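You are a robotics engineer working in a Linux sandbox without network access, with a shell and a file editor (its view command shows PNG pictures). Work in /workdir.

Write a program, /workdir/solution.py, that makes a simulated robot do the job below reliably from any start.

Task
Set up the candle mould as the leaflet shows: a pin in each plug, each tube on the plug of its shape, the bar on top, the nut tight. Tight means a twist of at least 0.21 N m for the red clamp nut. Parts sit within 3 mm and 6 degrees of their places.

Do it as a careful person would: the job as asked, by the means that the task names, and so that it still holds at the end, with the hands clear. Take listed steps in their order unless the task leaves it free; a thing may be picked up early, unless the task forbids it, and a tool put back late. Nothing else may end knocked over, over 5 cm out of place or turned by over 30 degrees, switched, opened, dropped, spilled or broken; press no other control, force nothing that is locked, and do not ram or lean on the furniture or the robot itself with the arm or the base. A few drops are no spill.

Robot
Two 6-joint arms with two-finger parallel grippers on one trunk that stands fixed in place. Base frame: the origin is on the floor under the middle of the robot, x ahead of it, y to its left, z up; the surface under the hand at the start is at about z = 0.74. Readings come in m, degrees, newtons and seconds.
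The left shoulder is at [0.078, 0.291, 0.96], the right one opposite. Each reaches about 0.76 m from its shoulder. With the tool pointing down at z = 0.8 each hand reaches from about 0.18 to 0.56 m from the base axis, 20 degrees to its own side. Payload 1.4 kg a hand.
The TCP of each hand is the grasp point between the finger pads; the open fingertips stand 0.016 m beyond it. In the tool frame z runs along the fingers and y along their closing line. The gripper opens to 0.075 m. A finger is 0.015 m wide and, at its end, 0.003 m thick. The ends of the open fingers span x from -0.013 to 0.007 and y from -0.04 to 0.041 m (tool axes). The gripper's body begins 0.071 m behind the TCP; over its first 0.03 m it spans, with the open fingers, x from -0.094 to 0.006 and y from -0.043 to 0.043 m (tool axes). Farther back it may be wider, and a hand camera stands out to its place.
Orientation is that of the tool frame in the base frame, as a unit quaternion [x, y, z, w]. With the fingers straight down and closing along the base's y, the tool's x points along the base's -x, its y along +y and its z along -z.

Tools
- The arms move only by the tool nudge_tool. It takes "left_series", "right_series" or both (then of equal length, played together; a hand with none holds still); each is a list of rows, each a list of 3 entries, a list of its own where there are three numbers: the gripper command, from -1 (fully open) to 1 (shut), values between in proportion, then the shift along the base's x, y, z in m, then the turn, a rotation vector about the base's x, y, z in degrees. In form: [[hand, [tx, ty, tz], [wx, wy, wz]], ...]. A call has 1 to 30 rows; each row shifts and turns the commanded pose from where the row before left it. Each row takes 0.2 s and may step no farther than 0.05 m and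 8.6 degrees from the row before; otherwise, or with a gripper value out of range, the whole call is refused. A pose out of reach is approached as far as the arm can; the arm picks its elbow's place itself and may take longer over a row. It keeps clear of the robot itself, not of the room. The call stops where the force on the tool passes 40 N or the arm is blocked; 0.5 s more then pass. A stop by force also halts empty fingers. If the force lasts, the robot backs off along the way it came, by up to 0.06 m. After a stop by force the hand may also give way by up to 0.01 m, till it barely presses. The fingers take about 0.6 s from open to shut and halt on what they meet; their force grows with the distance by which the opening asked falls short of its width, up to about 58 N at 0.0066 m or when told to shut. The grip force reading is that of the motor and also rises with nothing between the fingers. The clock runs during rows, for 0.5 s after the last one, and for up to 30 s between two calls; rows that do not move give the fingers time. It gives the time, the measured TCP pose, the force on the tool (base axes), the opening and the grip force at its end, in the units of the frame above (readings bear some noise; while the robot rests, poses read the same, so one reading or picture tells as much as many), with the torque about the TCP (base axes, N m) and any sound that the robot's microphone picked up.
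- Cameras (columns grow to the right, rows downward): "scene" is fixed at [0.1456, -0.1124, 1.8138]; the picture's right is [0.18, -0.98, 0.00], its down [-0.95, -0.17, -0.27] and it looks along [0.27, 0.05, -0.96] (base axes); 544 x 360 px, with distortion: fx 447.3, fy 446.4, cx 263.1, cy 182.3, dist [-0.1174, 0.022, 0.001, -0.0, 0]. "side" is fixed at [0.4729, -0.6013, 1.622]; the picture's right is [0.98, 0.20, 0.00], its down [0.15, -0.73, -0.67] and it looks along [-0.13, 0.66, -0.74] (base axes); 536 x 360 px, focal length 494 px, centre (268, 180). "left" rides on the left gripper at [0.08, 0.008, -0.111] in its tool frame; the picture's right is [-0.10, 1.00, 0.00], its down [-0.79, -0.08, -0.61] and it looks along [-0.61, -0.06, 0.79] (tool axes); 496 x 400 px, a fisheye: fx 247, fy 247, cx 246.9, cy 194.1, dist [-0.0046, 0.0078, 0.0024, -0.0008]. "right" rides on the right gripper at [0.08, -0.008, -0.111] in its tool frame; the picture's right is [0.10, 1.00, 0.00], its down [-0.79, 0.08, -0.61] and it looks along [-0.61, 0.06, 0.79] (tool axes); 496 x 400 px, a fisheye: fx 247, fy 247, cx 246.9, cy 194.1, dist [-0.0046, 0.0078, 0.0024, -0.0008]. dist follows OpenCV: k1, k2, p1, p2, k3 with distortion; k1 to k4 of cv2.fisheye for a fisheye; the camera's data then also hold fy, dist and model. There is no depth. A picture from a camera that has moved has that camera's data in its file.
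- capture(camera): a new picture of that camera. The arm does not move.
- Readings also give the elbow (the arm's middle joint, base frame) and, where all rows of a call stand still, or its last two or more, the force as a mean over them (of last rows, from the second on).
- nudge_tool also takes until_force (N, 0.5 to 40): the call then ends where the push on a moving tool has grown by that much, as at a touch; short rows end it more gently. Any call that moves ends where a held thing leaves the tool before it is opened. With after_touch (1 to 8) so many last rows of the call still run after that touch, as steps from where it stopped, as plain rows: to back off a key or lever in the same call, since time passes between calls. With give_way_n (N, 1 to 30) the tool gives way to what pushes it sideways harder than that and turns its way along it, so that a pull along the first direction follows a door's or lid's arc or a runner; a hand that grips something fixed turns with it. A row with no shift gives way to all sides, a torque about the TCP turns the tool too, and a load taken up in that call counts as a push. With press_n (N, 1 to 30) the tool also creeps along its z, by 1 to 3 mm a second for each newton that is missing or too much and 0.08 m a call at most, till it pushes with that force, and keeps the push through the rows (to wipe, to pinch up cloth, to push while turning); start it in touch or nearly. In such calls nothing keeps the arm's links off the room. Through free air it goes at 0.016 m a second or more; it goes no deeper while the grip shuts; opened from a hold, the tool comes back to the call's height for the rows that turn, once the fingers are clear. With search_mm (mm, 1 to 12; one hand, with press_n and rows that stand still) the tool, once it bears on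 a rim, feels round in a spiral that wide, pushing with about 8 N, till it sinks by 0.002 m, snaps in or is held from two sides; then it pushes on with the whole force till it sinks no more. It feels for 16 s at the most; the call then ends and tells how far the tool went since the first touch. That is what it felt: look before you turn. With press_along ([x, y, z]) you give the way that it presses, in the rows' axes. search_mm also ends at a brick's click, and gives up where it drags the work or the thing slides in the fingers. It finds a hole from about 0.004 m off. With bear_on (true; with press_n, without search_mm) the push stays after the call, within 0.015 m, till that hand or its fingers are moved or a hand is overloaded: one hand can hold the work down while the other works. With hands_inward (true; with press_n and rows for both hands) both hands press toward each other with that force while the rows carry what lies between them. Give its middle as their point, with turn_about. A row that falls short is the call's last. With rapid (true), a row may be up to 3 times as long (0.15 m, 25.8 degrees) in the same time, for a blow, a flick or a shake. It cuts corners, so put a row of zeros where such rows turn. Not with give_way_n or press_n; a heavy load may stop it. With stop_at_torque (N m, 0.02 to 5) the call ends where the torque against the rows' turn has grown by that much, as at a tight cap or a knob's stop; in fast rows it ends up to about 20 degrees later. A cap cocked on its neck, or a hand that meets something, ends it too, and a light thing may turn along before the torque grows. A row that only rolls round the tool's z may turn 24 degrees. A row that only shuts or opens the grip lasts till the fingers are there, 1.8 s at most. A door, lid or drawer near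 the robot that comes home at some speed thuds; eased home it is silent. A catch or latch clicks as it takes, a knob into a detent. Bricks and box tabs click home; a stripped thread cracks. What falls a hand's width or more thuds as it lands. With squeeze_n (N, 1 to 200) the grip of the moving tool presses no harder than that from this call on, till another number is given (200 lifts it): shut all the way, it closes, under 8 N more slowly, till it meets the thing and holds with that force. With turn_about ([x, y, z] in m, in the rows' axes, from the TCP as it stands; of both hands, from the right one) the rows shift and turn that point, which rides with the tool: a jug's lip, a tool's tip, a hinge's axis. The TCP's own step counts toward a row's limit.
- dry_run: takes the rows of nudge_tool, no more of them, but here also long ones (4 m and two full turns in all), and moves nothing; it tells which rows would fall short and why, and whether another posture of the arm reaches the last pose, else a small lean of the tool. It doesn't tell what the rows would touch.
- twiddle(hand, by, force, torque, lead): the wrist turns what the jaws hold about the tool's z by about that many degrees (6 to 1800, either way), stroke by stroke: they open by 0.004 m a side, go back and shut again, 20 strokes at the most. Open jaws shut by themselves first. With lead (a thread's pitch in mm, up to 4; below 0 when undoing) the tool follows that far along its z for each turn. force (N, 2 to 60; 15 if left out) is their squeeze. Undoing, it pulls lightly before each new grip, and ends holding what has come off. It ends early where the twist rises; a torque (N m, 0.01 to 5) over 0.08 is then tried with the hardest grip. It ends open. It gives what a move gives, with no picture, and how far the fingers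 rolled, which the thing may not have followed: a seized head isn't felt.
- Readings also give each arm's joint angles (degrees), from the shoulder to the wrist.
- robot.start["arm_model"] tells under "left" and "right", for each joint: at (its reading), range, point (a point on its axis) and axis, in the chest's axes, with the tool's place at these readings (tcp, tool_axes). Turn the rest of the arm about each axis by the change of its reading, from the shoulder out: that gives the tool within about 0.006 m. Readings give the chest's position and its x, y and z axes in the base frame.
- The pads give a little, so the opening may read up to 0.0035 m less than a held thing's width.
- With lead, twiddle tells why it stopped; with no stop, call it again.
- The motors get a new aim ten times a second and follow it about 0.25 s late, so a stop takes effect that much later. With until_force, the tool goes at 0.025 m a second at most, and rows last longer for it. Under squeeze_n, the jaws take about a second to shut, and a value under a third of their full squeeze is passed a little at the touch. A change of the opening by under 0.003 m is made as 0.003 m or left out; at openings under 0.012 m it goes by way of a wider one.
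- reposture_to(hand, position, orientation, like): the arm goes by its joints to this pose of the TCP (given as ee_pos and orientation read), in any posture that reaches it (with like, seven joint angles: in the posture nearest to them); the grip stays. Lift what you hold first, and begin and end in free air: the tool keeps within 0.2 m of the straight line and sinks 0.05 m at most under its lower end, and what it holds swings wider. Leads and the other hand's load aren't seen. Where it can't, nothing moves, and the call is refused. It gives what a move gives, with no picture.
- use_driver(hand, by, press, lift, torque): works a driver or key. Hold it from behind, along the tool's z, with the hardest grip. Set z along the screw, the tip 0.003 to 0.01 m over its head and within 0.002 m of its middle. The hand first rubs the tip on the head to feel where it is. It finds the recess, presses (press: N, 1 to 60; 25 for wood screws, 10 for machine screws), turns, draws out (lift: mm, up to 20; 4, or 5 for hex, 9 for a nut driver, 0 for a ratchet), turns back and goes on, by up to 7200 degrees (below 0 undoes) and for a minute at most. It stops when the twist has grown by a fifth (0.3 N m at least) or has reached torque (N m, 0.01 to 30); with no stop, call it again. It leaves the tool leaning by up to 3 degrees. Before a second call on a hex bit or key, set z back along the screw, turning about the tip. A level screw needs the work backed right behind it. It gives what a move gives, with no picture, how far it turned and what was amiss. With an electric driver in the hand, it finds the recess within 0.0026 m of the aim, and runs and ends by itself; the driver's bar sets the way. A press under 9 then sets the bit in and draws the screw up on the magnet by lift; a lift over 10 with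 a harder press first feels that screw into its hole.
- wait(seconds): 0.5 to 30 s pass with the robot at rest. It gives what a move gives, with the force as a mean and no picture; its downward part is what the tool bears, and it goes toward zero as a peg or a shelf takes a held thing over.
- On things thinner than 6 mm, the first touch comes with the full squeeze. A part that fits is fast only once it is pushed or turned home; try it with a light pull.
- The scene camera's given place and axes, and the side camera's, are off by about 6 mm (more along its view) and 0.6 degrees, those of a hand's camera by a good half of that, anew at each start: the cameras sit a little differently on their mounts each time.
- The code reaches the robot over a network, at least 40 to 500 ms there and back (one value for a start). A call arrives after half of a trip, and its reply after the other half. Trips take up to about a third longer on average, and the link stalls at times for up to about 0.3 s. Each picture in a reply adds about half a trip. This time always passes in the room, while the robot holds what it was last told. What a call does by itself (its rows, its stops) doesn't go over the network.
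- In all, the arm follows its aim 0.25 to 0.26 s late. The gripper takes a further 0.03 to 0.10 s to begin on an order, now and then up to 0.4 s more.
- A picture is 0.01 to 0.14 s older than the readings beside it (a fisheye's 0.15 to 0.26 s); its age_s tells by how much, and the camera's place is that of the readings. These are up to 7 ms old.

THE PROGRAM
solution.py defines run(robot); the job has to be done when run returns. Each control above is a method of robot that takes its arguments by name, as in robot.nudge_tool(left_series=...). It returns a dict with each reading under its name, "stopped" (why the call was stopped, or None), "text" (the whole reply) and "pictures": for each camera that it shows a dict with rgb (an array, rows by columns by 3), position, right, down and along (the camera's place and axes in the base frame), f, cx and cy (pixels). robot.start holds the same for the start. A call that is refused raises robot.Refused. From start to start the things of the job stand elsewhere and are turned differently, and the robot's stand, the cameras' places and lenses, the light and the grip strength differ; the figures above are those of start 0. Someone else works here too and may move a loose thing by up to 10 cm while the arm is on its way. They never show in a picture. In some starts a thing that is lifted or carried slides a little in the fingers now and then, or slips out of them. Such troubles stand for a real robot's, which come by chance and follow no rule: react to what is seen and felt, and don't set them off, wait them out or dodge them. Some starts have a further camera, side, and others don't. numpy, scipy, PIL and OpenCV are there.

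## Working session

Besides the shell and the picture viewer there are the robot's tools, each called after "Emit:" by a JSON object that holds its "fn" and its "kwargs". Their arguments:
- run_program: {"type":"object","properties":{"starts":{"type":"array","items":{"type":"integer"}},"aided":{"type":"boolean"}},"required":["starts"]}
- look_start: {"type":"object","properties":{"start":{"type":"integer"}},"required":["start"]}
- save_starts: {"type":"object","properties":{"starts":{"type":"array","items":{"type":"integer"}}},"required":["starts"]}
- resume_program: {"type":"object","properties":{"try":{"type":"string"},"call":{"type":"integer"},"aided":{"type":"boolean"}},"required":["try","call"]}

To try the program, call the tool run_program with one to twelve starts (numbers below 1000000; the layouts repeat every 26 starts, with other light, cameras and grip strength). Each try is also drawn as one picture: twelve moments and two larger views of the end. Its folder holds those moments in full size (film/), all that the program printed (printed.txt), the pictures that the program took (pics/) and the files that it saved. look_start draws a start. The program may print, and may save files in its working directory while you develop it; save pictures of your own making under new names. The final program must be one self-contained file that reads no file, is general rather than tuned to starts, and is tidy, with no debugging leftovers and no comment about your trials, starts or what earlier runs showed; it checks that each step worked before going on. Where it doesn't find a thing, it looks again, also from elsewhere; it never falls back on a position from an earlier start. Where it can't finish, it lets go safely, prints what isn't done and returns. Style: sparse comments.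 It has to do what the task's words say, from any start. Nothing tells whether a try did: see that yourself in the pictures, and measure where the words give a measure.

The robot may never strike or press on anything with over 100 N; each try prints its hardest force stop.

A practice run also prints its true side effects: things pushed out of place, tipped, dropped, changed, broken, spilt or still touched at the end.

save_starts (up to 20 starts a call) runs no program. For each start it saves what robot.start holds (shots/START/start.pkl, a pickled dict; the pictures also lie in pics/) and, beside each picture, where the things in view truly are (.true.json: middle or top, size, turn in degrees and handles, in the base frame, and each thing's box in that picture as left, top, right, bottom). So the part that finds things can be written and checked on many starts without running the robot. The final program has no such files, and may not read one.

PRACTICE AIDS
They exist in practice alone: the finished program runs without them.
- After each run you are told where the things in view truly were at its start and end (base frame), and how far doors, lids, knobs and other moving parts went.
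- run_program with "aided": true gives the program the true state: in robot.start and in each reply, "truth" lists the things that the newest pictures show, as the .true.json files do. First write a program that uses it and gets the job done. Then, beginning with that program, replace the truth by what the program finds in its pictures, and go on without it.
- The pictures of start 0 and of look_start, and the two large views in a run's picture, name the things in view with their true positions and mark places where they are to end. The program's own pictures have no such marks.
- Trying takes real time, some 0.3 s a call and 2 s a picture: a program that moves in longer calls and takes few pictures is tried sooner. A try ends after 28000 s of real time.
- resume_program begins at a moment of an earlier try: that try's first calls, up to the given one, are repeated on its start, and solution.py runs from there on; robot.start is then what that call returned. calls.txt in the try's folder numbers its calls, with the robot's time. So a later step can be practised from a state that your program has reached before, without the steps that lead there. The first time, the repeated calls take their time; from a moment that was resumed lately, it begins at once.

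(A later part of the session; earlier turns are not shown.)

```bash
cd /workdir/dev; sed -n 1,330p p5.py
```

```text
# ---------------------------------------------------------------- the map of the kit

class Bench:
    """Where the parts are, and the pictures that tell it."""

    def __init__(self, robot):
        self.robot, self.hands = robot, [Hand(robot, side) for side in ('left', 'right')]
        self.base, self.leaflet, self.block, self.bar, self.nut = Base(), Leaflet(), Block(), Bar(), Nut()
        self.pins, self.tubes = [Pin() for _ in range(4)], make_tubes()
        self.parts = [self.base, self.leaflet, self.block, self.bar, self.nut] + self.pins + self.tubes
        self.scene_gains, self.scene_fix = 1.0, np.eye(4)
        for tube, x in zip(self.tubes, Base.SEATS):
            tube.place = pose((x, 0, Base.PLATE))
        self.bar.place = pose(UP * (Base.PLATE + self.tubes[0].height))
        self.nut.place = shifted(self.bar.place, UP * self.bar.height)

    def things(self, *excepted):
        excepted += tuple(hand.load for hand in self.hands)
        return [part for part in self.parts if part.T is not None and part not in excepted]

    def loose(self):
        return [part for part in self.things(self.base, self.leaflet) if part.seat is None and not part.in_block]

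    def scene(self):
        view = View(self.robot.capture(camera='scene')['pictures']['scene'], self.scene_gains)
        view.T = self.scene_fix @ view.T
        return view.without(shell for hand in self.hands for shell in hand.shell())

    def loads(self):
        return [shell for hand in self.hands if hand.load for shell in hand.load.at(hand.T @ hand.hold).shell()]

    def unhidden(self, view, part, T):
        """The view without what stands in front of the part."""
        reach = norm(T[:2, 3] - view.eye[:2])
        shells = [shell for thing in self.things(part, self.leaflet, self.base, self.block) for shell in thing.shell()
                  if norm(thing.T[:2, 3] - view.eye[:2]) < reach or (part is self.base and thing.seat is not None)]
        return view.without(shells + self.loads())

    def open_table(self, P):
        x, y, _ = np.moveaxis(apply(inv(self.base.T), P), -1, 0)
        on_leaflet = apply(inv(levelled(self.leaflet.T)), P)
        return (((np.abs(x) > 0.14) | (np.abs(y) > 0.045))
                & ((np.abs(on_leaflet[..., 0]) > 0.22) | (on_leaflet[..., 1] > 0)))

    def locate(self, view, part, middle, radius):
        """Notes the part's pose on the table, if the view shows it within radius of middle."""
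        best = part.sure, None
        for score, T in detect(view, part, middle, radius, self.open_table, 3):
            if score > 0.3:
                fit = search(self.unhidden(view, part, T), part, T, spread((3, 3, 1), (0.3, 0.3, 4)), 600, 2)
                best = max(best, ((score + fit.quality) / 2, fit.T), key=lambda option: option[0])
        if best[1] is not None:
            self.note(part, best[1])
        return best[1] is not None

    def track(self, view, part, least=0.55):
        """Updates a loose part's pose. True if it was seen, False if it is missing, None if it is hidden."""
        T = levelled(part.T)
        own = self.unhidden(view, part, T)
        share = len(visible_edges(own, part, T)) / len(part.edges(apply(inv(T), view.eye)))
        if share < least:
            return None
        fit = search(own, part, T, spread((3, 3, 1), (0.3, 0.3, 4)), 600, 2)
        if fit.quality < 0.5 and self.locate(view, part, T[:2, 3], 0.13):
            return True
        if fit.quality > 0.4:
            self.note(part, fit.T)
            return True
        return False if share > 0.55 else None

    def note(self, part, T):
        """Takes the pose T, or the one that looks the same and is nearest to the pose known so far."""
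        if part.T is not None:
            turn, alike = yaw_of(inv(T) @ part.T), part.turns / (2 * np.pi)
            T = T @ flat(0, 0, np.round(turn * alike) / alike if alike else turn, 0)
        part.T, part.lost = T, False
        for other in self.parts:
            if part is self.base and other.seat is not None:
                other.T = T @ other.seat
            elif part is self.block and other.in_block:
                other.T, other.lost = T @ pose((Block.HOLES[self.pins.index(other)], 0, Block.HOLE_FLOOR)), False

    def find_base(self, view, middle, radius, cov):
        score, T = detect(view, self.base, middle, radius, count=1)[0]
        fit = max((search(view, self.base, T @ flat(0, 0, yaw, 0), cov) for yaw in (0, np.pi)),
                  key=lambda fit: fit.support)
        return fit.T if (score + fit.quality) / 2 > self.base.sure else None

    def survey(self):
        view, base = self.scene(), self.base
        T = self.find_base(view, (0.5, 0.0), 0.3, spread((3, 3, 6), (0.3, 0.3, 1.5)))
        if T is None:
            raise Trouble('the base was not found')
        self.scene_gains, self.scene_fix = base.at(T).gains(view), levelled(T) @ inv(T)
        base.T = levelled(T)
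        view = self.scene()
        usual = base.T @ pose((0, -0.135, 0.005), rot(0, Leaflet.LEAN))
        fit = search(view, self.leaflet, usual, spread((20, 15, 1), (1, 0.2, 5), base.T[:3, :3]), 6000)
        self.leaflet.T = fit.T if fit.quality > 0.45 else usual
        for part in self.tubes + [self.block, self.bar, self.nut]:
            self.locate(view, part, base.T[:2, 3], 0.42)

    def see_base(self, view):
        self.base.covered = [tube.seat is not None for tube in self.tubes]
        low, T = self.unhidden(view, self.base, self.base.T), levelled(self.base.T)
        cov = spread((2, 2, 0.8), (0.25, 0.25, 0.7))
        fit = Fit(low, self.base, T, cov)
        if fit.quality < 0.5 and fit.support > 25:
            fit = search(low, self.base, T, spread((6, 6, 0.8), (0.25, 0.25, 2.5)))
        seen = fit.quality > 0.35
        if seen:
            T, cov = fit.T, fit.cov + spread(0.2, 0.05)
        if any(self.base.covered):
            fit = Fit(view.without(self.loads() + list(self.nut.shell())), Crown(self.parts), T, cov)
            T, seen = fit.T if fit.quality > 0.35 else T, seen or fit.quality > 0.35
        found = None if seen else self.find_base(low, T[:2, 3], 0.13, spread((3, 3, 0.8), (0.25, 0.25, 1.5)))
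        self.note(self.base, T if found is None else found)
        if norm(offset(self.base.T, T) * (1, 1, 1, 0, 0, 0.1)) > 0.008:
            raise Trouble('the base was moved')

    def see_seated(self, view, part, rises=()):
        """Refines the pose of a part on the mould; tells whether it was seen there."""
        fit = scan(view, part, part.T, part.doubt, rises)
        if fit.quality > 0.35:
            part.T, part.seat, part.doubt = fit.T, inv(self.base.T) @ fit.T, fit.cov + part.play() / 50
        return fit.quality > 0.35

    def see_load(self, view, grasp):
        """Finds the load in the fingers: near to where it was gripped, or wherever it has slid."""
        hand, part, T = grasp.hand, grasp.hand.load, grasp.hand.T
        prior = T @ grasp.hold
        arm = apply(T, grasp.pinch) - prior[:3, 3]
        fit = scan(view, part, prior, hinged(spread((1.2, 0.5, 1.2), (0.6, 1.5, 0.6), T[:3, :3]), arm),
                   -np.arange(0.004, 0.031, 0.003))
        if fit.quality < 0.5 and not isinstance(part, Pin):
            wide = search(view, part, prior, hinged(spread((8, 0.5, 8), (0.6, 10, 0.6), T[:3, :3]), arm), 5000)
            fit = wide if wide.merit > fit.merit + 5 else fit
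        hand.hold = inv(T) @ fit.T if fit.quality > 0.3 else grasp.hold
        if fit.quality > 0.45 and norm(offset(hand.hold, grasp.hold) * (1, 1, 1, 0.06, 0.06, 0.06)) > 0.005:
            grasp.hold = hand.hold

    def free_spots(self, part, obstacles):
        """Bare places on the mat for a part, those with most room for the hand first."""
        yaws = rad(np.arange(0, 180, 15 if part is self.bar else 180))
        grid = np.meshgrid(np.arange(-0.26, 0.27, 0.02), np.arange(0.07, 0.3, 0.02), yaws)
        mat, cover = levelled(self.leaflet.T), part.balls()
        spots = mat @ flat(*(a.ravel() for a in grid), 0)
        rim = apply(spots, rectangle(*(part.half + 0.008), 0.015).points @ np.eye(2, 3))
        view = self.scene().without(part.shell())
        uv = view.project(rim)
        tint = unit(sample(view.image, uv))
        bare = (norm(tint - np.median(tint, (0, 1)), axis=-1) < 0.08) | ~view.shows(uv)
        x, y, _ = np.moveaxis(apply(inv(mat), rim), -1, 0)
        room = np.min([(thing.distance(apply(spots, cover[:, :3])) - cover[:, 3]).min(1)
                       for thing in self.things(part)], 0)
        free = (bare.mean(1) > 0.75) & (np.abs(x).max(1) < 0.29) & (y.max(1) < 0.31) & (room > 0.015)
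        middles = spots[:, :3, 3] + 0.02 * UP
        hand_room = np.min([thing.distance(middles) for thing in obstacles + self.things(part)], 0)
        reach = np.min([norm((middles - hand.chain.root)[:, :2], axis=1) for hand in self.hands], 0)
        merit = np.minimum(hand_room, 0.1) + np.minimum(room, 0.03) - 0.5 * np.abs(reach - 0.38)
        chosen = []
        for T in spots[free][np.argsort(-merit[free])]:
            if all(norm(offset(T, other) * (1, 1, 1, 0, 0, 0.1)) > 0.045 for other in chosen) and len(chosen) < 8:
                chosen.append(T)
        return chosen


# ---------------------------------------------------------------- moving parts about

class Cell(Bench):
    """The two hands at the bench. One works at a time, while the other is parked."""
    AWKWARD = 8

    def __init__(self, robot):
        super().__init__(robot)
        self.active, self.grasp = None, None

    def park(self, hand):
        out = np.sign(hand.chain.root[1])
        self.travel(hand, hand.joints(pose((0.23, 0.5 * out, 1.07), tool_axes(rad(50) * out, rad(25)))))
        self.active = None

    def engage(self, hand):
        """Makes this hand (or none) the one at work."""
        if self.active not in (None, hand):
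            self.park(self.active)
        self.active = hand

    def travel(self, hand, q, room=0.025):
        if not hand.follow(route(hand, q, self.things(), room)):
            raise Trouble('the %s arm was stopped on its way' % hand.side)

    def calibrate(self, hand):
        self.engage(hand)
        hand.set_gap(Fingers.OPEN)
        base, views, sightings = self.base, [], []
        for q in viewpoints(hand, base, self.things()):
            self.travel(hand, q, 0.04)
            views.append((hand.look(), hand.links))
        hand.find_fingers([view for view, _ in views])
        for view, q in views:
            view.T = hand.tool(q) @ hand.mount
            T = detect(view, base, base.T[:2, 3], 0.05, count=1)[0][1]
            T = T @ flat(0, 0, np.pi * (np.cos(yaw_of(T) - yaw_of(base.T)) < 0), 0)
            fit = search(view, base, T, spread(3, 1.5) if len(sightings) > 1 else spread(6, 3))
            fit = Fit(view, base, fit.T, spread(10, 5))
            if fit.quality > 0.45:
                sightings.append((q, view.T, fit))
                misfit = hand.calibrate(sightings, base.T)
        if len(sightings) < 4 or np.median(misfit) > 4:
            raise Trouble('the %s arm could not be calibrated' % hand.side)
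        hand.gains, hand.calibrated = base.gains(view), True

    def find(self, part):
        """Looks for a lost part: with the hand at work, from above, then from all round with each hand."""
        if self.active is not None and part.T is not None and self.locate(self.active.look(), part, part.T[:2, 3], 0.13):
            return
        self.engage(None)
        middle = self.base.T[:2, 3]
        if self.locate(self.scene(), part, middle, 0.42):
            return
        for hand in self.hands:
            for q in viewpoints(hand, self.base, self.things()):
                self.engage(hand)
                self.travel(hand, q, 0.04)
                if self.locate(hand.look(), part, middle, 0.36):
                    return
        raise Trouble('the %s was not found' % part.name)

    def choose(self, part, goal, obstacles, rough=False):
        grasps = [best_grasp(hand, part, goal, obstacles, rough) for hand in self.hands]
        return min(grasps, key=lambda grasp: grasp.cost + 0.6 * (grasp.hand is not self.active))

    def sight(self, hand, part, around=0.22):
        """Looks at a part that is about to be gripped, and at its neighbours. Tells whether all stayed."""
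        view, target, stayed = hand.look(), self.block if part.in_block else part, True
        if part.seat is not None:
            self.see_base(view)
            if part not in self.pins:
                self.see_seated(view, part)
            return True
        for thing in self.loose():
            if thing is target or norm(thing.middle - part.middle) < around:
                before, seen = thing.T, self.track(view, thing, 0.15 if thing is target else 0.55)
                change = offset(thing.T, before)
                stayed &= norm(change[:3]) < 0.012 and abs(change[5]) < rad(10)
                if thing is target and seen is False:
                    thing.lost = True
                    raise Trouble('the %s is not where it was' % thing.name)
        if part.in_block:
            part.sunk = self.block.height - Block.HOLE_FLOOR
            part.T = search(view, part, part.T, hinged(spread((1, 1, 0.7), (1.6, 1.6, 0.1)), 0.009 * UP), 800, 2).T
        return stayed

    def approach(self, part, goal, rough=False):
        """Brings an open hand to just above a part, and follows the part if it is moved meanwhile."""
        for _ in range(4):
            grasp = self.choose(part, goal, self.things(part), rough)
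            if grasp.cost == np.inf:
                raise Trouble('there is no grasp for the %s' % part.name)
            hand, clear = grasp.hand, part.height - apply(grasp.G, UP * Fingers.TIP)[2] + 0.012
            grasp.goal = inv(self.base.T) @ grasp.goal
            self.engage(hand)
            hand.set_gap(open_gap(grasp.width))
            self.travel(hand, hand.joints(shifted(part.T @ grasp.G, UP * max(clear + 0.015, 0.05))))
            if self.sight(hand, part):
                hand.settle(shifted(part.T @ grasp.G, UP * clear), 0.004)
                if self.sight(hand, part):
                    hand.settle(shifted(part.T @ grasp.G, UP * clear), 0.002, grasp.pinch)
                    return grasp
        raise Trouble('the %s does not stay put' % part.name)

    def seize(self, part, grasp):
        """Comes down round a part, makes sure that it is still there, and grips it."""
        hand = grasp.hand
        hand.settle(part.T @ grasp.G, 0.0012, grasp.pinch, 0.008)
        stayed = self.sight(hand, part, 0)
        miss = apply(inv(hand.T) @ part.T @ grasp.G, grasp.pinch) - grasp.pinch
        if not stayed or norm(miss) > 0.006:
            raise Trouble('the %s is not between the fingers' % part.name)
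        hand.set_gap(0, squeeze_n=part.squeeze)
        if not self.grips(hand, part) or hand.gap > grasp.width + 0.004:
            raise Trouble('the fingers missed the %s' % part.name)
        hand.hold = grasp.hold = pose(miss * (1, 0, 1)) @ grasp.hold

    def pick(self, part, goal, rough=False):
        grasp = self.approach(part, goal, rough)
        hand = grasp.hand
        self.seize(part, grasp)
        self.grasp, grasp.origin = grasp, part.T
        part.in_block, part.seat, part.sunk = False, None, 0.0
        hand.carry(part)
        hand.line(shifted(hand.T, 0.03 * part.T[:3, 2]), 0.006, free=False)
        if self.grips(hand, part):
            hand.line(shifted(hand.T, 0.02 * UP))
        self.check(grasp, load=not isinstance(part, Pin), base=False)
        return grasp

    @staticmethod
    def grips(hand, part):
        return hand.gap > max(2 * part.half.min() - 0.006, 0.0008)

    def check(self, grasp, load=True, base=True):
        hand = grasp.hand
        if not self.grips(hand, hand.load):
            raise Trouble('the %s slipped out of the fingers' % hand.load.name)
        view = hand.look() if load or base else None
        if load:
            self.see_load(view, grasp)
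        if base:
            self.see_base(view)

    def over(self, grasp, height, aside=(0, 0), yaw=0.0):
        """The tool's pose that holds its load at a height above the goal."""
        return self.base.T @ shifted(grasp.goal, (*aside, height)) @ flat(0, 0, yaw, 0) @ inv(grasp.hand.hold)

    def remaining(self, grasp):
        """The load's shift and turn from its goal, in the mould's axes."""
        return offset(inv(self.base.T) @ grasp.hand.T @ grasp.hand.hold, grasp.goal)

    def aim(self, grasp, height, tolerance, aside=(0, 0)):
        grasp.hand.settle(self.over(grasp, height, aside), tolerance, grasp.hand.hold[:3, 3], 0.008)

    def push(self, grasp, height, aside=(0, 0)):
        """Lowers the load toward a height; the soft arm presses lightly on whatever is in the way."""
        grasp.hand.line(self.over(grasp, height, aside), 0.003, free=False)
        return self.remaining(grasp)[2]
```

```bash
cd /workdir/dev; sed -n 330,600p p5.py; cat rec.py build.sh x_bar2.py; cat /tmp/t.sh
```

```text
    def release(self, part, grasp):
        hand = grasp.hand
        part.T, self.grasp = hand.T @ hand.hold, None
        hand.carry(None)
        hand.follow([hand.links], free=False)
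        hand.set_gap(parting_gap(grasp.width))
        hand.line(shifted(hand.T, UP * max(0.05, part.middle[2] + part.height / 2 + 0.04 - hand.T[2, 3])), 0.008)

    def put_down(self, grasp):
        hand, part = grasp.hand, grasp.hand.load
        self.travel(hand, hand.joints(self.over(grasp, 0.045)))
        self.check(grasp, base=False)
        self.aim(grasp, 0.022, 0.002)
        self.push(grasp, -0.006)
        self.release(part, grasp)
        part.T = levelled(part.T)
        part.lost = self.track(hand.look(), part) is False

    def put_back(self, grasp):
        grasp.goal = inv(self.base.T) @ grasp.origin
        self.put_down(grasp)

    def move_aside(self, part, obstacles, cost):
        """Moves a part to a spot from which it can be set in place at less than this cost."""
        self.engage(None)
        plans = []
        for spot in self.free_spots(part, obstacles):
            onward = self.choose(part.at(spot), self.base.T @ part.place, obstacles).cost
            if onward < min(cost - 2, self.AWKWARD) and len(plans) < 4:
                plans.append((onward + self.choose(part, spot, self.things(part), True).cost, spot))
        total, spot = min(plans, key=lambda plan: plan[0], default=(np.inf, None))
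        if total < np.inf and total < 2 * cost:
            self.put_down(self.pick(part, spot, True))


# ---------------------------------------------------------------- the job

class Job(Cell):
    STROKE, TIGHT = rad(15) * Nut.sweep, 0.35

    def prepare(self):
        for hand in self.hands:
            self.park(hand)
        self.survey()
        for hand in self.hands:
            if not hand.calibrated:
                self.calibrate(hand)
        for part in self.tubes + [self.block, self.bar, self.nut]:
            if part.lost:
                self.find(part)
        pins = sorted(self.pins, key=lambda pin: pin.T[0, 3])
        for pin, x in zip(pins, sorted(Base.SEATS, key=lambda x: -x * self.base.T[0, 0])):
            pin.place = pose((x, 0, Base.PLUG_TOP - Base.HOLE_DEPTH))
        self.order = pins + [self.tubes[k] for k in (1, 2, 0, 3)] + [self.bar, self.nut]

    def in_the_way(self, part):
        """What will stand round a part when its turn comes."""
        before = self.order[:self.order.index(part)]
        return [other.at(self.base.T @ other.place) for other in before] + self.things(part, *before)

    def review(self):
        """Follows things that were moved, and moves parts aside that would be hard to get at in their turn."""
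        view = self.scene()
        for part in self.loose():
            self.track(view, part)
        for part in self.loose():
            if part.lost:
                self.find(part)
        for part in self.loose():
            if part.place is not None:
                obstacles = self.in_the_way(part)
                cost = self.choose(part, self.base.T @ part.place, obstacles).cost
                if cost > self.AWKWARD:
                    self.move_aside(part, obstacles, cost)

    def fetch(self, part):
        """Brings a part to above its place."""
        if self.grasp is not None and self.grasp.hand.load is not part:
            self.put_down(self.grasp)
        if self.grasp is None:
            self.review()
            self.pick(part, self.base.T @ part.place)
        grasp = self.grasp
        self.travel(grasp.hand, grasp.hand.joints(self.over(grasp, part.rise, (0, part.peek))))
        self.check(grasp)
        return grasp

    def turn(self, grasp, height, angles, press=0.0, aside=(0, 0), **options):
        """Turns what the hand holds through these angles about its axis, pressing down with that force."""
        hand = grasp.hand
        path = [hand.pushing(self.over(grasp, height, aside, yaw), hand.hold[:3, 3], -press * UP) for yaw in angles]
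        return hand.follow(path + path[-1:], free=False, **options)

    def wiggle(self, grasp):
        height = self.remaining(grasp)[2]
        self.turn(grasp, height, rad(3) * np.sin(np.linspace(0, 2 * np.pi, 15)[1:]), 2)
        return self.remaining(grasp)[2]

    def offers(self, grasp, count):
        """Lowers the load again and again at points round its goal, and yields how high it stays each time."""
        part = grasp.hand.load
        for k in range(count):
            aside = part.leeway * np.sqrt(k / 6) * np.array([np.cos(2.4 * k), np.sin(2.4 * k)])
            self.aim(grasp, part.entry + 0.01, 0.003)
            if part.peek:
                self.aim(grasp, part.entry + 0.009, 0.003, (0, part.peek))
            self.check(grasp, load=not isinstance(part, Pin))
            self.aim(grasp, part.entry + 0.004, 0.001, aside)
            yield self.push(grasp, part.entry - 0.009, aside)

    def insert(self, grasp, count, wiggle=True):
        part = grasp.hand.load
        through = part.entry - 0.005 - 0.002 * (part is self.bar)
        if not any(height < through or (wiggle and self.wiggle(grasp) < through) for height in self.offers(grasp, count)):
            return False
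        for _ in range(3):
            if self.push(grasp, max(self.remaining(grasp)[2] - 0.012, -0.005)) < 0.0015:
                break
        return self.remaining(grasp)[2] < 0.005

    def leave(self, part, grasp, height=0.0):
        """Lets go of a part on the mould, and makes sure that it sits at this height above its place."""
        self.release(part, grasp)
        part.place, part.seat, part.doubt = grasp.goal, shifted(grasp.goal, UP * height), part.play()
        for _ in range(2):
            view = grasp.hand.look()
            self.see_base(view)
            if self.see_seated(view, part, np.arange(0.006, 0.022, 0.003)):
                break
            grasp.hand.line(shifted(grasp.hand.T, (-0.02, 0, 0.02)))
        else:
            part.seat, part.lost = None, True
            raise Trouble('the %s is not on the mould' % part.name)
        if part.seat[2, 3] > part.place[2, 3] + height + 0.004:
            raise Trouble('the %s sits too high' % part.name)

    def set_pin(self, pin):
        grasp = self.fetch(pin)
        if not self.insert(grasp, 7, wiggle=False):
            raise Trouble('the pin does not go in')
        pin.sunk = Base.HOLE_DEPTH
        self.leave(pin, grasp)

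    def set_tube(self, tube):
        grasp = self.fetch(tube)
        if not self.insert(grasp, 7):
            raise Trouble('the %s does not go on' % tube.name)
        self.leave(tube, grasp)
        tube.seat = tube.place

    def straighten(self, pin):
        """A pin has play in its plug; two crosswise pinches set its tip where the bar's hole will be."""
        pin.T, pin.seat = self.base.T @ pin.place, pin.place
        grasp = self.approach(pin, pin.T)
        hand, grasp.hand.hold = grasp.hand, grasp.hold
        self.aim(grasp, 0, 0.002)
        for yaw in (0, -self.STROKE):
            if yaw:
                self.turn(grasp, 0, np.linspace(0, yaw, 14))
            self.see_base(hand.look())
            hand.settle(self.over(grasp, 0, yaw=yaw), (0.002, 0.0005, 0.002), grasp.pinch)
            hand.set_gap(0, squeeze_n=pin.squeeze)
            if not self.grips(hand, pin):
                raise Trouble('the fingers missed the pin')
            hand.set_gap(open_gap(grasp.width))
        hand.line(shifted(hand.T, 0.04 * UP), 0.008)

    def set_bar(self, bar):
        if self.grasp is None:
            for pin in sorted(self.pins, key=lambda pin: pin.place[0, 3]):
                self.straighten(pin)
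        grasp = self.fetch(bar)
        if not self.insert(grasp, 8):
            self.aim(grasp, bar.rise, 0.005)
            self.put_back(grasp)
            raise Trouble('the bar does not go on')
        self.leave(bar, grasp)
        bar.seat = bar.place

    def start_nut(self, nut):
        grasp, stroke = self.fetch(nut), np.linspace(0, -self.STROKE, 14)
        for height in self.offers(grasp, 12):
            if height < 0.0105:
                self.turn(grasp, height, stroke, 3)
                self.turn(grasp, self.remaining(grasp)[2], stroke[-1:], -3)
                if self.remaining(grasp)[2] < height + 0.003:
                    self.turn(grasp, self.remaining(grasp)[2], stroke[-1:])
                    return self.leave(nut, grasp, Nut.THREAD_START)
                grasp.hand.line(shifted(grasp.hand.T, 0.012 * UP))
        raise Trouble('the nut does not take the thread')

    def spin(self, grasp, height, idle):
        """One quick stroke on the gripped nut. Tells whether it ran freely."""
        hand, gap = grasp.hand, grasp.hand.gap
        self.turn(grasp, height, np.linspace(0, -self.STROKE, 14))
        idle.append(hand.twist)
        return abs(hand.gap - gap) < 0.001 and norm(self.remaining(grasp)[:2]) < 0.005 and hand.twist < 0.2

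    def wring(self, grasp, height, idle):
        """One stroke in steps, with the twist read at rest after each. Tells whether the nut is tight."""
        hand, angle, twist = grasp.hand, 0.0, 0.0
        while angle > -self.STROKE and twist < self.TIGHT:
            step = min((self.TIGHT + 0.08 - twist) / Nut.FIRMNESS, rad(18), self.STROKE + angle + 1e-6)
            self.turn(grasp, height, angle - step * np.array([1 / 3, 2 / 3, 1]))
            if not self.grips(hand, self.nut) or norm(self.remaining(grasp)[:2]) > 0.006:
                raise Trouble('the fingers slid off the nut')
            angle, twist = angle - step, hand.twist - np.median(idle)
        return twist >= self.TIGHT

    def tighten(self, nut):
        grasp = self.approach(nut, self.base.T @ nut.place)
        hand, idle = grasp.hand, [0.07]
        hand.hold, height = grasp.hold, np.clip(nut.seat[2, 3] - nut.place[2, 3], 0, Nut.THREAD_START)
        free = True
        for _ in range(36):
            free &= height > Nut.PITCH
            self.aim(grasp, height, 0.0016)
            hand.set_gap(0, squeeze_n=nut.squeeze if free else 200)
            if not self.grips(hand, nut):
                raise Trouble('the fingers missed the nut')
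            if free:
                free = self.spin(grasp, height, idle)
            elif self.wring(grasp, height, idle):
                return self.leave(nut, grasp)
            if not self.grips(hand, nut):
                raise Trouble('the fingers slid off the nut')
            height = max(height - Nut.PITCH * self.STROKE / (2 * np.pi), 0)
            nut.seat = shifted(nut.place, UP * height)
            hand.set_gap(parting_gap(grasp.width))
            self.turn(grasp, height, np.linspace(-self.STROKE, 0, 14))
        raise Trouble('the nut does not get tight')

    def recover(self):
        """Notes a part that has left the fingers, and lifts the hand clear."""
        hand = self.active
        if hand is None:
            return
        part = hand.load
        if part is not None:
            hand.set_gap(0)
            if not self.grips(hand, part):
                part.T, part.lost, self.grasp = levelled(hand.T @ hand.hold), True, None
                hand.carry(None)
                if part in self.pins:
                    part.in_block = True
                    self.note(self.block, self.block.T)
        elif hand.grip > 0.9:
            hand.set_gap(hand.gap + 0.014)
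        hand.line(shifted(hand.T, UP * max(0.03, TABLE + 0.2 - hand.T[2, 3])), 0.008, free=False)

    def steps(self):
        yield self.prepare,
        for part in self.order[:4]:
            yield self.set_pin, part
        for part in self.order[4:8]:
            yield self.set_tube, part
        yield self.set_bar, self.bar
        yield self.start_nut, self.nut
        yield self.tighten, self.nut
        yield self.engage, None
import pickle as _pk
class Rec:
    def __init__(s,robot):
        s._r=robot; s.start=robot.start; s.Refused=robot.Refused; s.log=[('start',{},robot.start)]
    def __getattr__(s,n):
        f=getattr(s._r,n)
        def g(**k):
            r=f(**k); s.log.append((n,k,r)); return r
        return g
    def note(s,*a): s.log.append(('note',a,{}))
    def save(s): _pk.dump(s.log,open('log.pkl','wb'))
#!/bin/bash
# build.sh final | dev [state.pkl] [extra.py]
cd /workdir/dev
if [ "$1" = final ]; then cat p[0-9].py > ../solution.py
else { cat p[0-9].py; echo; echo "RESUME='$2'"; [ -n "$3" ] && cat $3; cat trace.py; } > ../solution.py; fi
python3 -c "import ast;ast.parse(open('/workdir/solution.py').read())" && wc -l ../solution.py
def _bt(s,g):
    t=_truerel(s,s.bar,g.goal,apply(g.hand.T@g.hand.hold,UP*.005))
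    return 'est %s true %s pins %s'%(_rel(s,g),t,_pins(s))
def set_bar(self,bar):
    g=self.fetch(bar); h=g.hand; rnd=np.random.default_rng(1)
    for k,(press,mm) in enumerate([(3,4),(5,4),(8,4),(3,3)]):
        self.aim(g,0.033,0.003); self.aim(g,0.031,0.003,(0,bar.peek)); self.check(g)
        a=rnd.uniform(0,6.3); self.aim(g,0.026,0.001,(0.002*np.cos(a),0.002*np.sin(a)))
        P('! before',_bt(self,g)); t0=R.t
        r=R.nudge_tool(**{h.side+'_series':[[h.grip,[0,0,0],[0,0,0]]]*10},press_n=press,search_mm=mm,press_along=[0,0,-1]); h.take(r)
        P('! text',r['stopped'],'|',[l for l in r['text'].split('\n') if not l.startswith(('left_','right_','chest','time'))])
        P(r['text'])
        P('! after %d %d %.0fs'%(press,mm,R.t-t0),_bt(self,g))
        r=R.nudge_tool(**{h.side+'_series':[[h.grip,[0,0,0.006],[0,0,0]]]*5}); h.take(r); h.aim=h.chain.fk(h.q+h.lead.at(h.q,np.sign(h.slack)))
        P('! lifted',_bt(self,g))
        h.line(self.over(g,0.04),free=False); P('! line',_bt(self,g))
    raise SystemError
Job.set_bar=set_bar
t () 
{ 
    awk -v a=$2 -v b=$3 '{n=substr($1,2)+0} n>=a&&n<=b' $1*/trace.txt | cut -c1-${4:-170}
}
```

```bash
cd /workdir/dev; cat trace.py; cat show.py; cat lib.py; cat pecks.py; cat ed.py; ls ../runs | tail -20
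```

```text
# ======== dev harness
import pickle as _pk, traceback as _tb, os as _os, time as _time, io as _io, types as _ty
np.set_printoptions(precision=1,suppress=True,linewidth=220)
U=np.repeat([1e3,57.3],3)
KIT=('wick pin','mould tube','wick bar','clamp nut','mould base')
class Rec:
    def __init__(s,robot):
        s._r=robot; s.start=robot.start; s.Refused=robot.Refused; s.log=[('start',{},robot.start)]; s.n=0; s.t=0; s.fits=[]; s.known={}; s.job=None
    def __getattr__(s,n):
        if n.startswith('_'): raise AttributeError(n)
        f=getattr(s._r,n)
        def g(**k):
            r=f(**k); s.n+=1; s.t=r.get('time',s.t)
            c=dict(r); c['pictures']={a:dict(p,rgb=cv2.imencode('.png',p['rgb'])[1]) for a,p in r.get('pictures',{}).items()}
            s.log.append((n,k,c))
            _watch(r.get('truth',[]))
            if 'left the tool' in str(r.get('stopped')): P('! slip',[(t['name'][:9],t['centre'],t['tilt']) for t in r.get('truth',[]) for h in s.job.hands if h.load and h.load.name.split()[0] in t['name'] and norm(h.T[:2,3]-t['centre'][:2])<.09],'hand',s.job.active.T[:3,3]*1e3)
            if r.get('stopped') or 'out of reach' in r.get('text',''): P('STOP',r.get('stopped') or [l for l in r['text'].split('\n') if 'out of reach' in l][0][:150])
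            for l in r.get('text','').split('\n'):
                if 'sound' in l or 'hear' in l: P('SOUND',l[:150])
            return r
        return g
    def __getstate__(s): return {}
def _watch(truth):
    """reports things that moved while not in a hand"""
    held=[h.load.name.split()[0] for h in R.job.hands if h.load] if R.job else []
    for t in truth:
        if t['name']!='wick pin' and any(w in t['name'] for w in KIT):
            old=R.known.get(t['name']); mine=any(w in t['name'] for w in held)
            if old and not mine and not old[2] and (norm(np.subtract(old[0],t['centre']))>0.004 or abs(old[1]['tilt']-t['tilt'])>5): P('! moved',t['name'],old[0],'->',t['centre'],old[1]['yaw'],t['yaw'],'tilt',t['tilt'])
            R.known[t['name']]=(t['centre'],t,mine)
R=None
_F=open('trace.txt','w')
def P(*a):
    print('[%d %.0fs]'%(R.n,R.t),*a,file=_F,flush=True)
    if str(a[0]).startswith(('DONE','!')): print(('[%d %.0fs] '%(R.n,R.t)+' '.join(map(str,a)))[:260])
def _wrap(cls,name,after):
    if not hasattr(cls,name): return
    f=getattr(cls,name)
    def g(s,*a,**k):
        r=f(s,*a,**k)
        try: after(s,r,*a,**k)
        except Exception as e: P('(harness)',name,repr(e))
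        return r
    g.__name__=name; setattr(cls,name,g)
_search=search; _Fit=Fit; _depth=[0]
def _shot(view,part,T,txt):
    try:
        uv=view.project(apply(T,visible_edges(view,part,T)[:,:3])); R.fits.append((R.n,getattr(part,'name','fingers'),uv.astype(np.float32),txt))
    except Exception: pass
def search(view,part,prior,*a,**k):
    _depth[0]+=1; f=_search(view,part,prior,*a,**k); _depth[0]-=1
    if not _depth[0]: _logfit(view,part,prior,f)
    return f
def _logfit(view,part,prior,f):
    n=getattr(part,'name','fingers'); _shot(view,part,f.T,'%s %.2f'%(n[:6],f.quality)); P('    fit',n,'q %.2f sup %.0f'%(f.quality,f.support),offset(f.T,prior)*U)
_scan=scan
def scan(view,part,prior,*a,**k):
    _depth[0]+=1; f=_scan(view,part,prior,*a,**k); _depth[0]-=1; _logfit(view,part,prior,f); return f
class Fit(_Fit):
    def __init__(s,view,part,prior,*a,**k):
        _Fit.__init__(s,view,part,prior,*a,**k)
        if not _depth[0]: _logfit(view,part,prior,s)
def _truth():
    for n,k,r in R.log[::-1]:
        if 'truth' in r: return r['truth']
    return []
def _truerel(job,part,goal,near):
    """true middle of the part relative to its goal, in the mould's axes"""
    th=_truth(); b=[t for t in th if 'mould base' in t['name']] or [R.known['candle mould base'][1]]
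    c=[t for t in th if part.name.split()[0] in t['name'] and 'block' not in t['name']]
    if not c: return None
    t=min(c,key=lambda t:norm(np.subtract(t['centre'],near))); y=rad(b[0]['yaw'])
    y+=np.pi*(np.cos(y-yaw_of(job.base.T))<0)
    d=apply(inv(flat(*b[0]['centre'][:2],y)),np.array(t['centre']))-apply(goal,UP*part.height/2)
    return d*1e3,t['yaw']-b[0]['yaw'],t['tilt']
def _rel(job,g):
    h=g.hand; return offset(inv(job.base.T)@h.T@h.hold,g.goal)*U
def _aftercheck(s,r,g,*a,**k):
    h=g.hand; p=h.load; m=apply(h.T@h.hold,UP*p.height/2); est=(apply(inv(s.base.T),m)-apply(g.goal,UP*p.height/2))*1e3
    t=_truerel(s,p,g.goal,m) if R.known else None
    P(' check',_rel(s,g),'gap %.1f'%(h.gap*1e3),'hold',offset(h.hold@pose(apply(g.G,g.pinch)),inv(g.G)@pose(apply(g.G,g.pinch)))*U,*(('err',est-t[0],t[1:]) if t else ()))
def _F3(h): return h.reply[h.side+'_ft_force']
_wrap(Hand,'line',lambda s,r,T,*a,**k:P('   line',r,offset(s.T,T)*U))
_wrap(Hand,'set_gap',lambda s,r,g,**k:P('  gap %.1f -> %.1f force %s'%(g*1e3,s.gap*1e3,s.reply[s.side+'_grip_force'])))
_wrap(Hand,'calibrate',lambda s,r,*a:P('  cal',r,np.degrees(s.errors[:6])))
_wrap(Cell,'approach',lambda s,g,part,*a:P('grasp',part.name,'cost %.1f'%g.cost,g.hand.side,'tilt %.0f'%np.degrees(np.arctan2(norm(g.G[:2,2]),-g.G[2,2])),'pinch',apply(g.G,g.pinch)*1e3,'rough' if a[1:] and a[1] else ''))
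_wrap(Cell,'check',_aftercheck)
_wrap(Cell,'travel',lambda s,r,h,q,*a:P('  travel',h.side,offset(h.T,h.tool(q))*U))
_wrap(Cell,'push',lambda s,r,g,h,*a,**k:P(' push to %.1f'%(h*1e3),_rel(s,g),'F',_F3(g.hand)))
_wrap(Job,'turn',lambda s,r,g,h,*a,**k:P(' turn at %.1f'%(h*1e3),r,_rel(s,g),'F',_F3(g.hand),'Tz',g.hand.twist))
_wrap(Job,'leave',lambda s,r,p,*a:P('left',offset(p.seat,p.place)*U,*([_truerel(s,p,p.place,p.middle)] if R.known else ())))
def _pins(s):
    o=[]
    for p in sorted(s.pins,key=lambda p:p.place[0,3]):
        t=_truerel(s,p,p.place,p.middle) if R.known else None
        o.append('%s/%d'%((2*t[0][:2]).round(),t[2]) if t else '')
    return ' | '.join(o)
_wrap(Job,'straighten',lambda s,r,p:P('! straight' if p.place[0,3]>.09 else 'straight',_pins(s)))
_wrap(Cell,'put_down',lambda s,r,g:P('! staged'))
_init=Trouble.__init__
def _tinit(s,*a): _init(s,*a); P('! trouble',*a)
Trouble.__init__=_tinit
def _verdict(job):
    R.capture(camera='scene')
    if R.known: P('DONE',' '.join('%s %s'%(p.name[:3],'?' if t is None else '%.1f/%d/%d'%(norm(t[0]),t[1]%(360//p.turns) if p.turns else 0,t[2])) for p in job.order for t in [_truerel(job,p,p.place,apply(job.base.T@p.place,UP*p.height/2))]))
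    else: P('DONE')
_run=globals().get('run')
def _save(job,i): _pk.dump(dict(step=i,n=R.n,job=_dump(job.__dict__)),open('state%d.pkl'%i,'wb'))
def run(robot):
    global R
    R=Rec(robot); first=0
    R.log[0]=('start',{},dict(robot.start,pictures={a:dict(p,rgb=cv2.imencode('.png',p['rgb'])[1]) for a,p in robot.start.get('pictures',{}).items()}))
    try:
        if RESUME:
            ds=[_pk.load(open(f,'rb')) for f in RESUME.split(',')]
            d=min(ds,key=lambda d:sum(norm(h.q-h.chain.read(robot.start)) for h in _load(d['job'])['hands']))
            first,R.n=d['step'],d['n']; job=Job.__new__(Job); job.__dict__=_load(d['job'])
        else: job=Job(R)
        R.job=job
        for i,(f,*a) in enumerate(job.steps()):
            if i<first: continue
            P('==== step',i,f.__name__,[getattr(x,'name',x) for x in a]); _save(job,i)
            for k in range(3):
                try: f(*a); break
                except Trouble:
                    if k==2: raise
                    job.recover()
        _verdict(job)
    except Exception:
        P('! '+_tb.format_exc()[-250:].replace('\n',' | ')); P(_tb.format_exc())
        for c in ('scene',R.job.active.side if R.job and R.job.active else 'scene'): R.capture(camera=c)
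    finally:
        _pk.dump((R.log,R.fits),open('log.pkl','wb'))
def _dump(o):
    class Pk(_pk.Pickler):
        def persistent_id(s,x):
            if x is R: return 'R'
            if isinstance(x,(type,_ty.FunctionType)) and globals().get(x.__name__) is x: return x.__name__
    b=_io.BytesIO(); Pk(b).dump(o); return b.getvalue()
def _load(b):
    class Un(_pk.Unpickler):
        def persistent_load(s,n): return globals().get(n) or type(n,(),{})
    return Un(_io.BytesIO(b)).load()
"""show.py RUN calls... [-z zoom] [-p part to centre on] [-n cols] [-w window px] [-r raw]"""
from lib import *
import argparse
def loadlog(run):
    d=sorted(glob.glob(f'/workdir/runs/{run}*'))[0]; log,fits=pickle.load(open(d+'/log.pkl','rb'))
    for n,k,r in log:
        for p in r.get('pictures',{}).values():
            if p['rgb'].ndim<3: p['rgb']=cv2.imdecode(p['rgb'],1)
    return log,fits
if __name__=='__main__':
    ap=argparse.ArgumentParser(); ap.add_argument('run'); ap.add_argument('calls',type=int,nargs='*'); ap.add_argument('-z',type=float,default=1.3); ap.add_argument('-p'); ap.add_argument('-n',type=int,default=3); ap.add_argument('-w',type=int,default=110); ap.add_argument('-r',action='store_true'); ap.add_argument('-o',type=int,default=0); ap.add_argument('-g',type=float,default=.75)
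    a=ap.parse_args(); log,fits=loadlog(a.run); ims=[]
    for c in a.calls:
        i=c-a.o
        while log[i][0]!='capture': i-=1
        v=View(list(log[i][2]['pictures'].values())[0]); F={}
        for n,name,uv,txt in fits:
            if n==i+a.o and (name not in F or float(txt[-4:])>=float(F[name][1][-4:])): F[name]=(uv,txt)
        crop=None
        if a.p:
            u=[uv for name,(uv,_) in F.items() if a.p==name or (a.p in name and a.p not in F)]; crop=(*(np.mean(u[0],0) if u and len(u[0]) else (247,170)),a.w,a.w)
        im=draw(v,[] if a.r else [(uv,col) for (uv,_),col in zip(F.values(),[(0,255,0),(0,255,255),(255,255,0),(255,0,255)]*3)],a.z,crop,f'{i+a.o} '+' '.join(t for _,t in F.values()),a.g)
        ims.append(im)
    H,W=max(i.shape[0] for i in ims),max(i.shape[1] for i in ims)
    sheet([cv2.copyMakeBorder(i,0,H-i.shape[0],0,W-i.shape[1],0) for i in ims],a.n)
import os,glob,json,pickle,time,sys
for _f in sorted(glob.glob('/workdir/dev/p[0-9].py')): exec(compile(open(_f).read(),_f,'exec'))
np.set_printoptions(precision=3,suppress=True,linewidth=200)
def load(path):
    p=json.load(open(path+'.json')); p['rgb']=cv2.imread(path+'.png')[...,::-1].copy(); return p
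def truth(s):
    th={}
    for f in glob.glob(f'/workdir/shots/{s}/pics/*.true.json'):
        for t in json.load(open(f))['things']: th[(t['name'],tuple(t['centre']))]=t
    return list(th.values())
def draw(v,uvs,scale=2,crop=None,text='',gamma=1):
    im=np.ascontiguousarray((255*(v.image[...,::-1].clip(0,255)/255)**gamma).astype(np.uint8))
    im=cv2.resize(im,None,fx=scale,fy=scale,interpolation=cv2.INTER_CUBIC)
    for uv,c in uvs:
        for u in np.reshape(uv,(-1,2)):
            if np.all(np.abs(u)<2000): cv2.circle(im,tuple(np.round(((u+.5)*scale-.5)*16).astype(int)),14,c,-1,cv2.LINE_AA,4)
    if crop is not None:
        x,y,w,h=[int(a*scale) for a in crop]; im=cv2.copyMakeBorder(im,h,h,w,w,cv2.BORDER_CONSTANT); x=int(np.clip(x,0,im.shape[1]-2*w)); y=int(np.clip(y,0,im.shape[0]-2*h)); im=im[y+h-h//2:y+2*h-h//2,x+w-w//2:x+2*w-w//2].copy()
    for k,t in enumerate(text.split('\n')): cv2.putText(im,t,(3,14+15*k),0,.45,(0,0,0),3); cv2.putText(im,t,(3,14+15*k),0,.45,(0,255,255),1)
    return im
def overlay(v,part,T): return v.project(apply(T,visible_edges(v,part,T)[:,:3]))
def sheet(ims,n,path='/tmp/a.png'):
    ims=list(ims)
    while len(ims)%n: ims.append(ims[0]*0)
    cv2.imwrite(path,np.vstack([np.hstack(ims[i:i+n]) for i in range(0,len(ims),n)]))
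def state(path):
    import io
    class Un(pickle.Unpickler):
        def persistent_load(s,n): return globals().get(n) or (None if n=="R" else type(n,(),{}))
    job=Job.__new__(Job); job.__dict__=Un(io.BytesIO(pickle.load(open(path,'rb'))['job'])).load(); return job
import sys,re,glob,numpy as np
def nums(s): return list(map(float,re.findall(r'-?\d+\.?\d*',s)))
for d in sorted(glob.glob(f'/workdir/runs/{sys.argv[1]}*')):
    step=None; out={}
    for l in open(d+'/trace.txt'):
        if '==== step' in l: step=l.split()[5]; continue
        if step not in sys.argv[2:]: continue
        o=out.setdefault(step,[[],[]])
        if ' check' in l and 'err' in l and nums(l.split('check')[1])[2]<40 and abs(nums(l.split('check')[1])[0])<10 and abs(nums(l.split('check')[1])[1])<30: o[1].append(nums(l.split('err')[1])[:3])
        if 'push to' in l: v=nums(l.split('push to')[1]); o[0].append('%.1f'%v[3]+('(%.1f,%.1f)'%(v[1],v[2]) if v[0]>0 and '-v' in sys.argv else ''))
        if 'turn at' in l: o[0].append('w%.1f'%nums(l.split('turn at')[1])[3])
        if 'trouble' in l: o[0].append('|')
    for k,(a,e) in out.items(): print(d.split('_')[-1],k,'err',np.round(np.median(e,0),1) if e else '',' '.join(a)[:420])
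def edit(f,*pairs):
    f='/workdir/dev/'+f; s=open(f).read()
    for a,b in pairs:
        assert s.count(a)==1,(a,s.count(a)); s=s.replace(a,b)
    open(f,'w').write(s)
020_start10
020_start13
020_start18
020_start2
020_start3
020_start4
021_start0
022_start10
022_start13
022_start18
022_start19
022_start2
022_start3
022_start4
022_start5
022_start6
022_start7
022_start8
022_start9
023_start7
```

```bash
cd /workdir/dev; python3 pecks.py 022 set_bar; cd ../runs; grep -n "set_bar" 022_start13/trace.txt 022_start6/trace.txt; awk '/step 9/,/step 10/' 022_start13/trace.txt | grep -E "push to|turn at|check|trouble" | tail -24 | cut -c1-220
```

```text
start13 set_bar err [-0.2  0.8 -0.8] w-2.2 w-0.8 w-1.5 w-1.1 10.1 9.4 8.8 8.8 -0.6 | w-1.3 w-0.4 w-1.5 w-1.4 7.9 -0.4
start18 set_bar err [ 0.4  0.6 -1.1] w-0.3 w0.2 w0.4 w-1.4 20.8 w21.4 21.1 w19.0 19.5 w18.8 18.9 w12.9 1.2
start19 set_bar err [ 0.1 -1.2 -0.5] w-1.2 w-1.6 w-2.2 w-1.3 18.6 w17.3 18.7 w17.7 18.5 w17.4 18.9 w12.6 -0.7
start2 set_bar err [ 1.2  0.8 -1. ] w-0.6 w-0.6 w-0.5 w-0.3 16.9 w10.2 -0.6
start4 set_bar err  w-1.0 w-0.7 w-0.9 | w0.1 w-0.9 w-0.4 | w-0.4 w-0.7 w-1.9 |
start5 set_bar err [-0.7  0.8 -0.8] w-0.6 w-0.4 w-0.5 w-2.3 20.9 w18.3 18.7 w18.3 19.9 w23.2 18.6 w22.9 19.8 w20.4 20.3 w20.1 17.8 w11.4 1.6 -0.5
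start6 set_bar err [ 0.5  1.2 -0. ] w-0.4 w-0.8 w-2.4 w-1.6 22.2 w19.8 16.7 w16.5 22.2 w22.1 14.9 11.2 10.9 10.8 -0.6 | w0.0 w-1.0 w-2.0 w-0.8 20.7 w18.4 21.5 w19.8 21.4 w21.5 21.3 w20.1 21.6 w20.2 21.2 w22.1 19.4 w19.5 20.2 w20.8 -1.0 | w-0.5 w-1.7 w-1.8 w-0.8 21.6 w18.9 20.9 w19.2 21.2 w21.5 20.7 w18.8 20.8 w18.4 21.3 w22.1 21.8 w19.0 21.9 w22.3 -0.8 |
start7 set_bar err [-1.4  1.  -1.7] w-1.9 w-1.1 w-1.7 w-2.1 19.9 w19.2 19.1 w18.9 19.8 w19.1 20.0 w19.4 16.7 w17.4 19.0 w19.7 19.2 w20.1 20.0 w20.4 -0.9 | w-0.5 w-0.7 w-1.2 w-1.7 20.4 w20.2 20.1 w20.0 19.7 w19.3 20.0 w20.1 18.1 w17.5 20.1 w20.1 20.7 w18.3 19.2 w20.0 -1.0 | w-1.3 w-0.3 w-1.2 w-1.5 18.5 w18.0 18.9 w19.3 18.6 w19.0 18.6 w18.8 17.1 w16.4 20.4 w20.5 18.0 w18.4 19.9 w20.8 -1.0 |
start8 set_bar err [-0.8  1.  -1.4] w-0.2 w-0.2 w0.2 w-0.8 20.7 w21.0 18.6 w18.5 20.7 w20.9 20.7 w21.1 20.8 w21.0 20.7 w19.2 18.8 w18.9 20.8 w21.3 -0.1 | w0.8 w-0.4 w-0.1 w-1.2 18.3 w18.8 20.7 w19.4 20.7 w21.1 18.8 w19.1 20.7 w21.1 20.7 w21.2 18.9 w19.0 20.8 w20.7 -0.1 | w-1.5 w-1.2 w-0.8 w-1.0 18.5 w10.9 0.1
022_start13/trace.txt:457:[260 542s] ==== step 9 set_bar ['bar']
022_start6/trace.txt:439:[244 503s] ==== step 9 set_bar ['bar']
022_start6/trace.txt:1077:[700 1376s] ! Traceback (most recent call last): |   File "solution.py", line 1901, in run |     try: f(*a); break |          ~^^^^ |   File "solution.py", line 1690, in set_bar |     raise Trouble('the bar does not go on') | <run_path>.Trouble: the bar does not go on | 
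022_start6/trace.txt:1082:  File "solution.py", line 1690, in set_bar
[273 566s]  turn at 0.0 True [ -0.8   0.1  -2.2  -0.2  -0.  -90.1] F [-4.3, 1.9, 0.5] Tz 0.08
[292 601s]  turn at 0.0 True [  1.5   0.4  -0.8   0.4  -0.1 -89.7] F [-7.1, 2.4, -0.2] Tz 0.06
[310 633s]  turn at 0.0 True [ -0.6   1.6  -1.5   0.    0.1 -90.1] F [-6.8, 2.5, -0.6] Tz 0.05
[327 664s]  turn at 0.0 True [ -0.1   0.3  -1.1   0.1   0.2 -90.2] F [-5.0, 0.7, -0.7] Tz 0.04
[347 695s]  check [-149.6  117.7  -43.5    0.3    1.1   -5.8] gap 16.9 hold [ 1.4 -0.   0.3 -0.1  0.1  0. ] err [-3.5  0.6  1.3] (-6.0, 1)
[349 699s]  check [-2.1 22.4 48.5 -0.8  0.4 -0.1] gap 16.9 hold [ 1.3  0.1  0.4 -0.   0.1  0.1] err [-2.1 -0.5  1.3] (0.0, 0)
[352 705s]  check [ 2.1 22.8 30.8  0.1 -0.1 -0. ] gap 16.9 hold [1.4 0.1 0.3 0.  0.2 0.1] err [ 0.1  0.8 -0.4] (0.0, 1)
[355 712s]  push to 13.0 [-0.4  0.3 10.1  0.2 -0.1 -0.1] F [1.1, -0.8, 1.2]
[356 714s]  push to -1.9 [ 0.1 -0.2  9.4 -0.6  0.1  0.1] F [4.9, -1.0, 2.4]
[357 717s]  push to -2.6 [-0.2 -0.6  8.8 -0.6  0.2  0. ] F [4.7, -2.1, 6.9]
[358 719s]  push to -3.2 [-0.5 -0.5  8.8 -0.6  0.2  0. ] F [5.6, -1.7, 6.3]
[361 726s]  check [ 0.3  1.2 46.  -0.8 -4.8 -0.2] gap 16.9 hold [ 1.1 -0.1  0.1 -0.   5.1  0.1] err [-1.   0.7 -1.4] (-6.0, 5)
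[363 733s]  push to -6.0 [-0.2 -0.4 -0.6 -0.3  0.3  0. ] F [-1.7, 1.3, 4.4]
[367 738s] ! trouble the bar does not go on
[382 770s]  turn at 0.0 True [ -0.3   1.5  -1.3   0.2   0.1 -90.2] F [0.9, -1.2, 2.1] Tz 0.05
[402 806s]  turn at 0.0 True [  1.3   1.3  -0.4   0.2  -0.  -89.8] F [-6.7, 1.4, -1.0] Tz 0.07
[419 836s]  turn at 0.0 True [ -0.2   1.6  -1.5   0.2   0.2 -89.8] F [-6.1, 2.4, -0.6] Tz -0.01
[436 866s]  turn at 0.0 True [  0.7   2.3  -1.4   0.2   0.1 -89.9] F [-5.4, 0.3, -0.8] Tz 0.05
[458 901s]  check [-146.1  116.   -43.2   -0.1    0.6   -5.8] gap 17.3 hold [-1.3 -0.  -1.   0.  -0.4  0.2] err [-4.1  0.   1.6] (-6.0, 0)
[460 906s]  check [-1.5 23.2 49.2 -0.6  0.  -0.1] gap 17.3 hold [-1.4  0.1 -1.   0.  -0.4  0.2] err [-1.5  1.2 -2. ] (0.0, 0)
[463 911s]  check [ 1.5 22.9 29.1 -0.1 -0.2 -0.3] gap 17.3 hold [-1.4  0.  -1.   0.1 -0.4  0.2] err [-0.5  0.9 -1.1] (0.0, 1)
[466 918s]  push to 13.0 [-0.2  1.2  7.9  0.4 -0.1 -0.1] F [-0.9, -0.2, -0.5]
[467 921s]  push to -4.1 [-1.1 -0.1 -0.4  0.1  0.3 -0. ] F [6.2, -3.0, 0.5]
```

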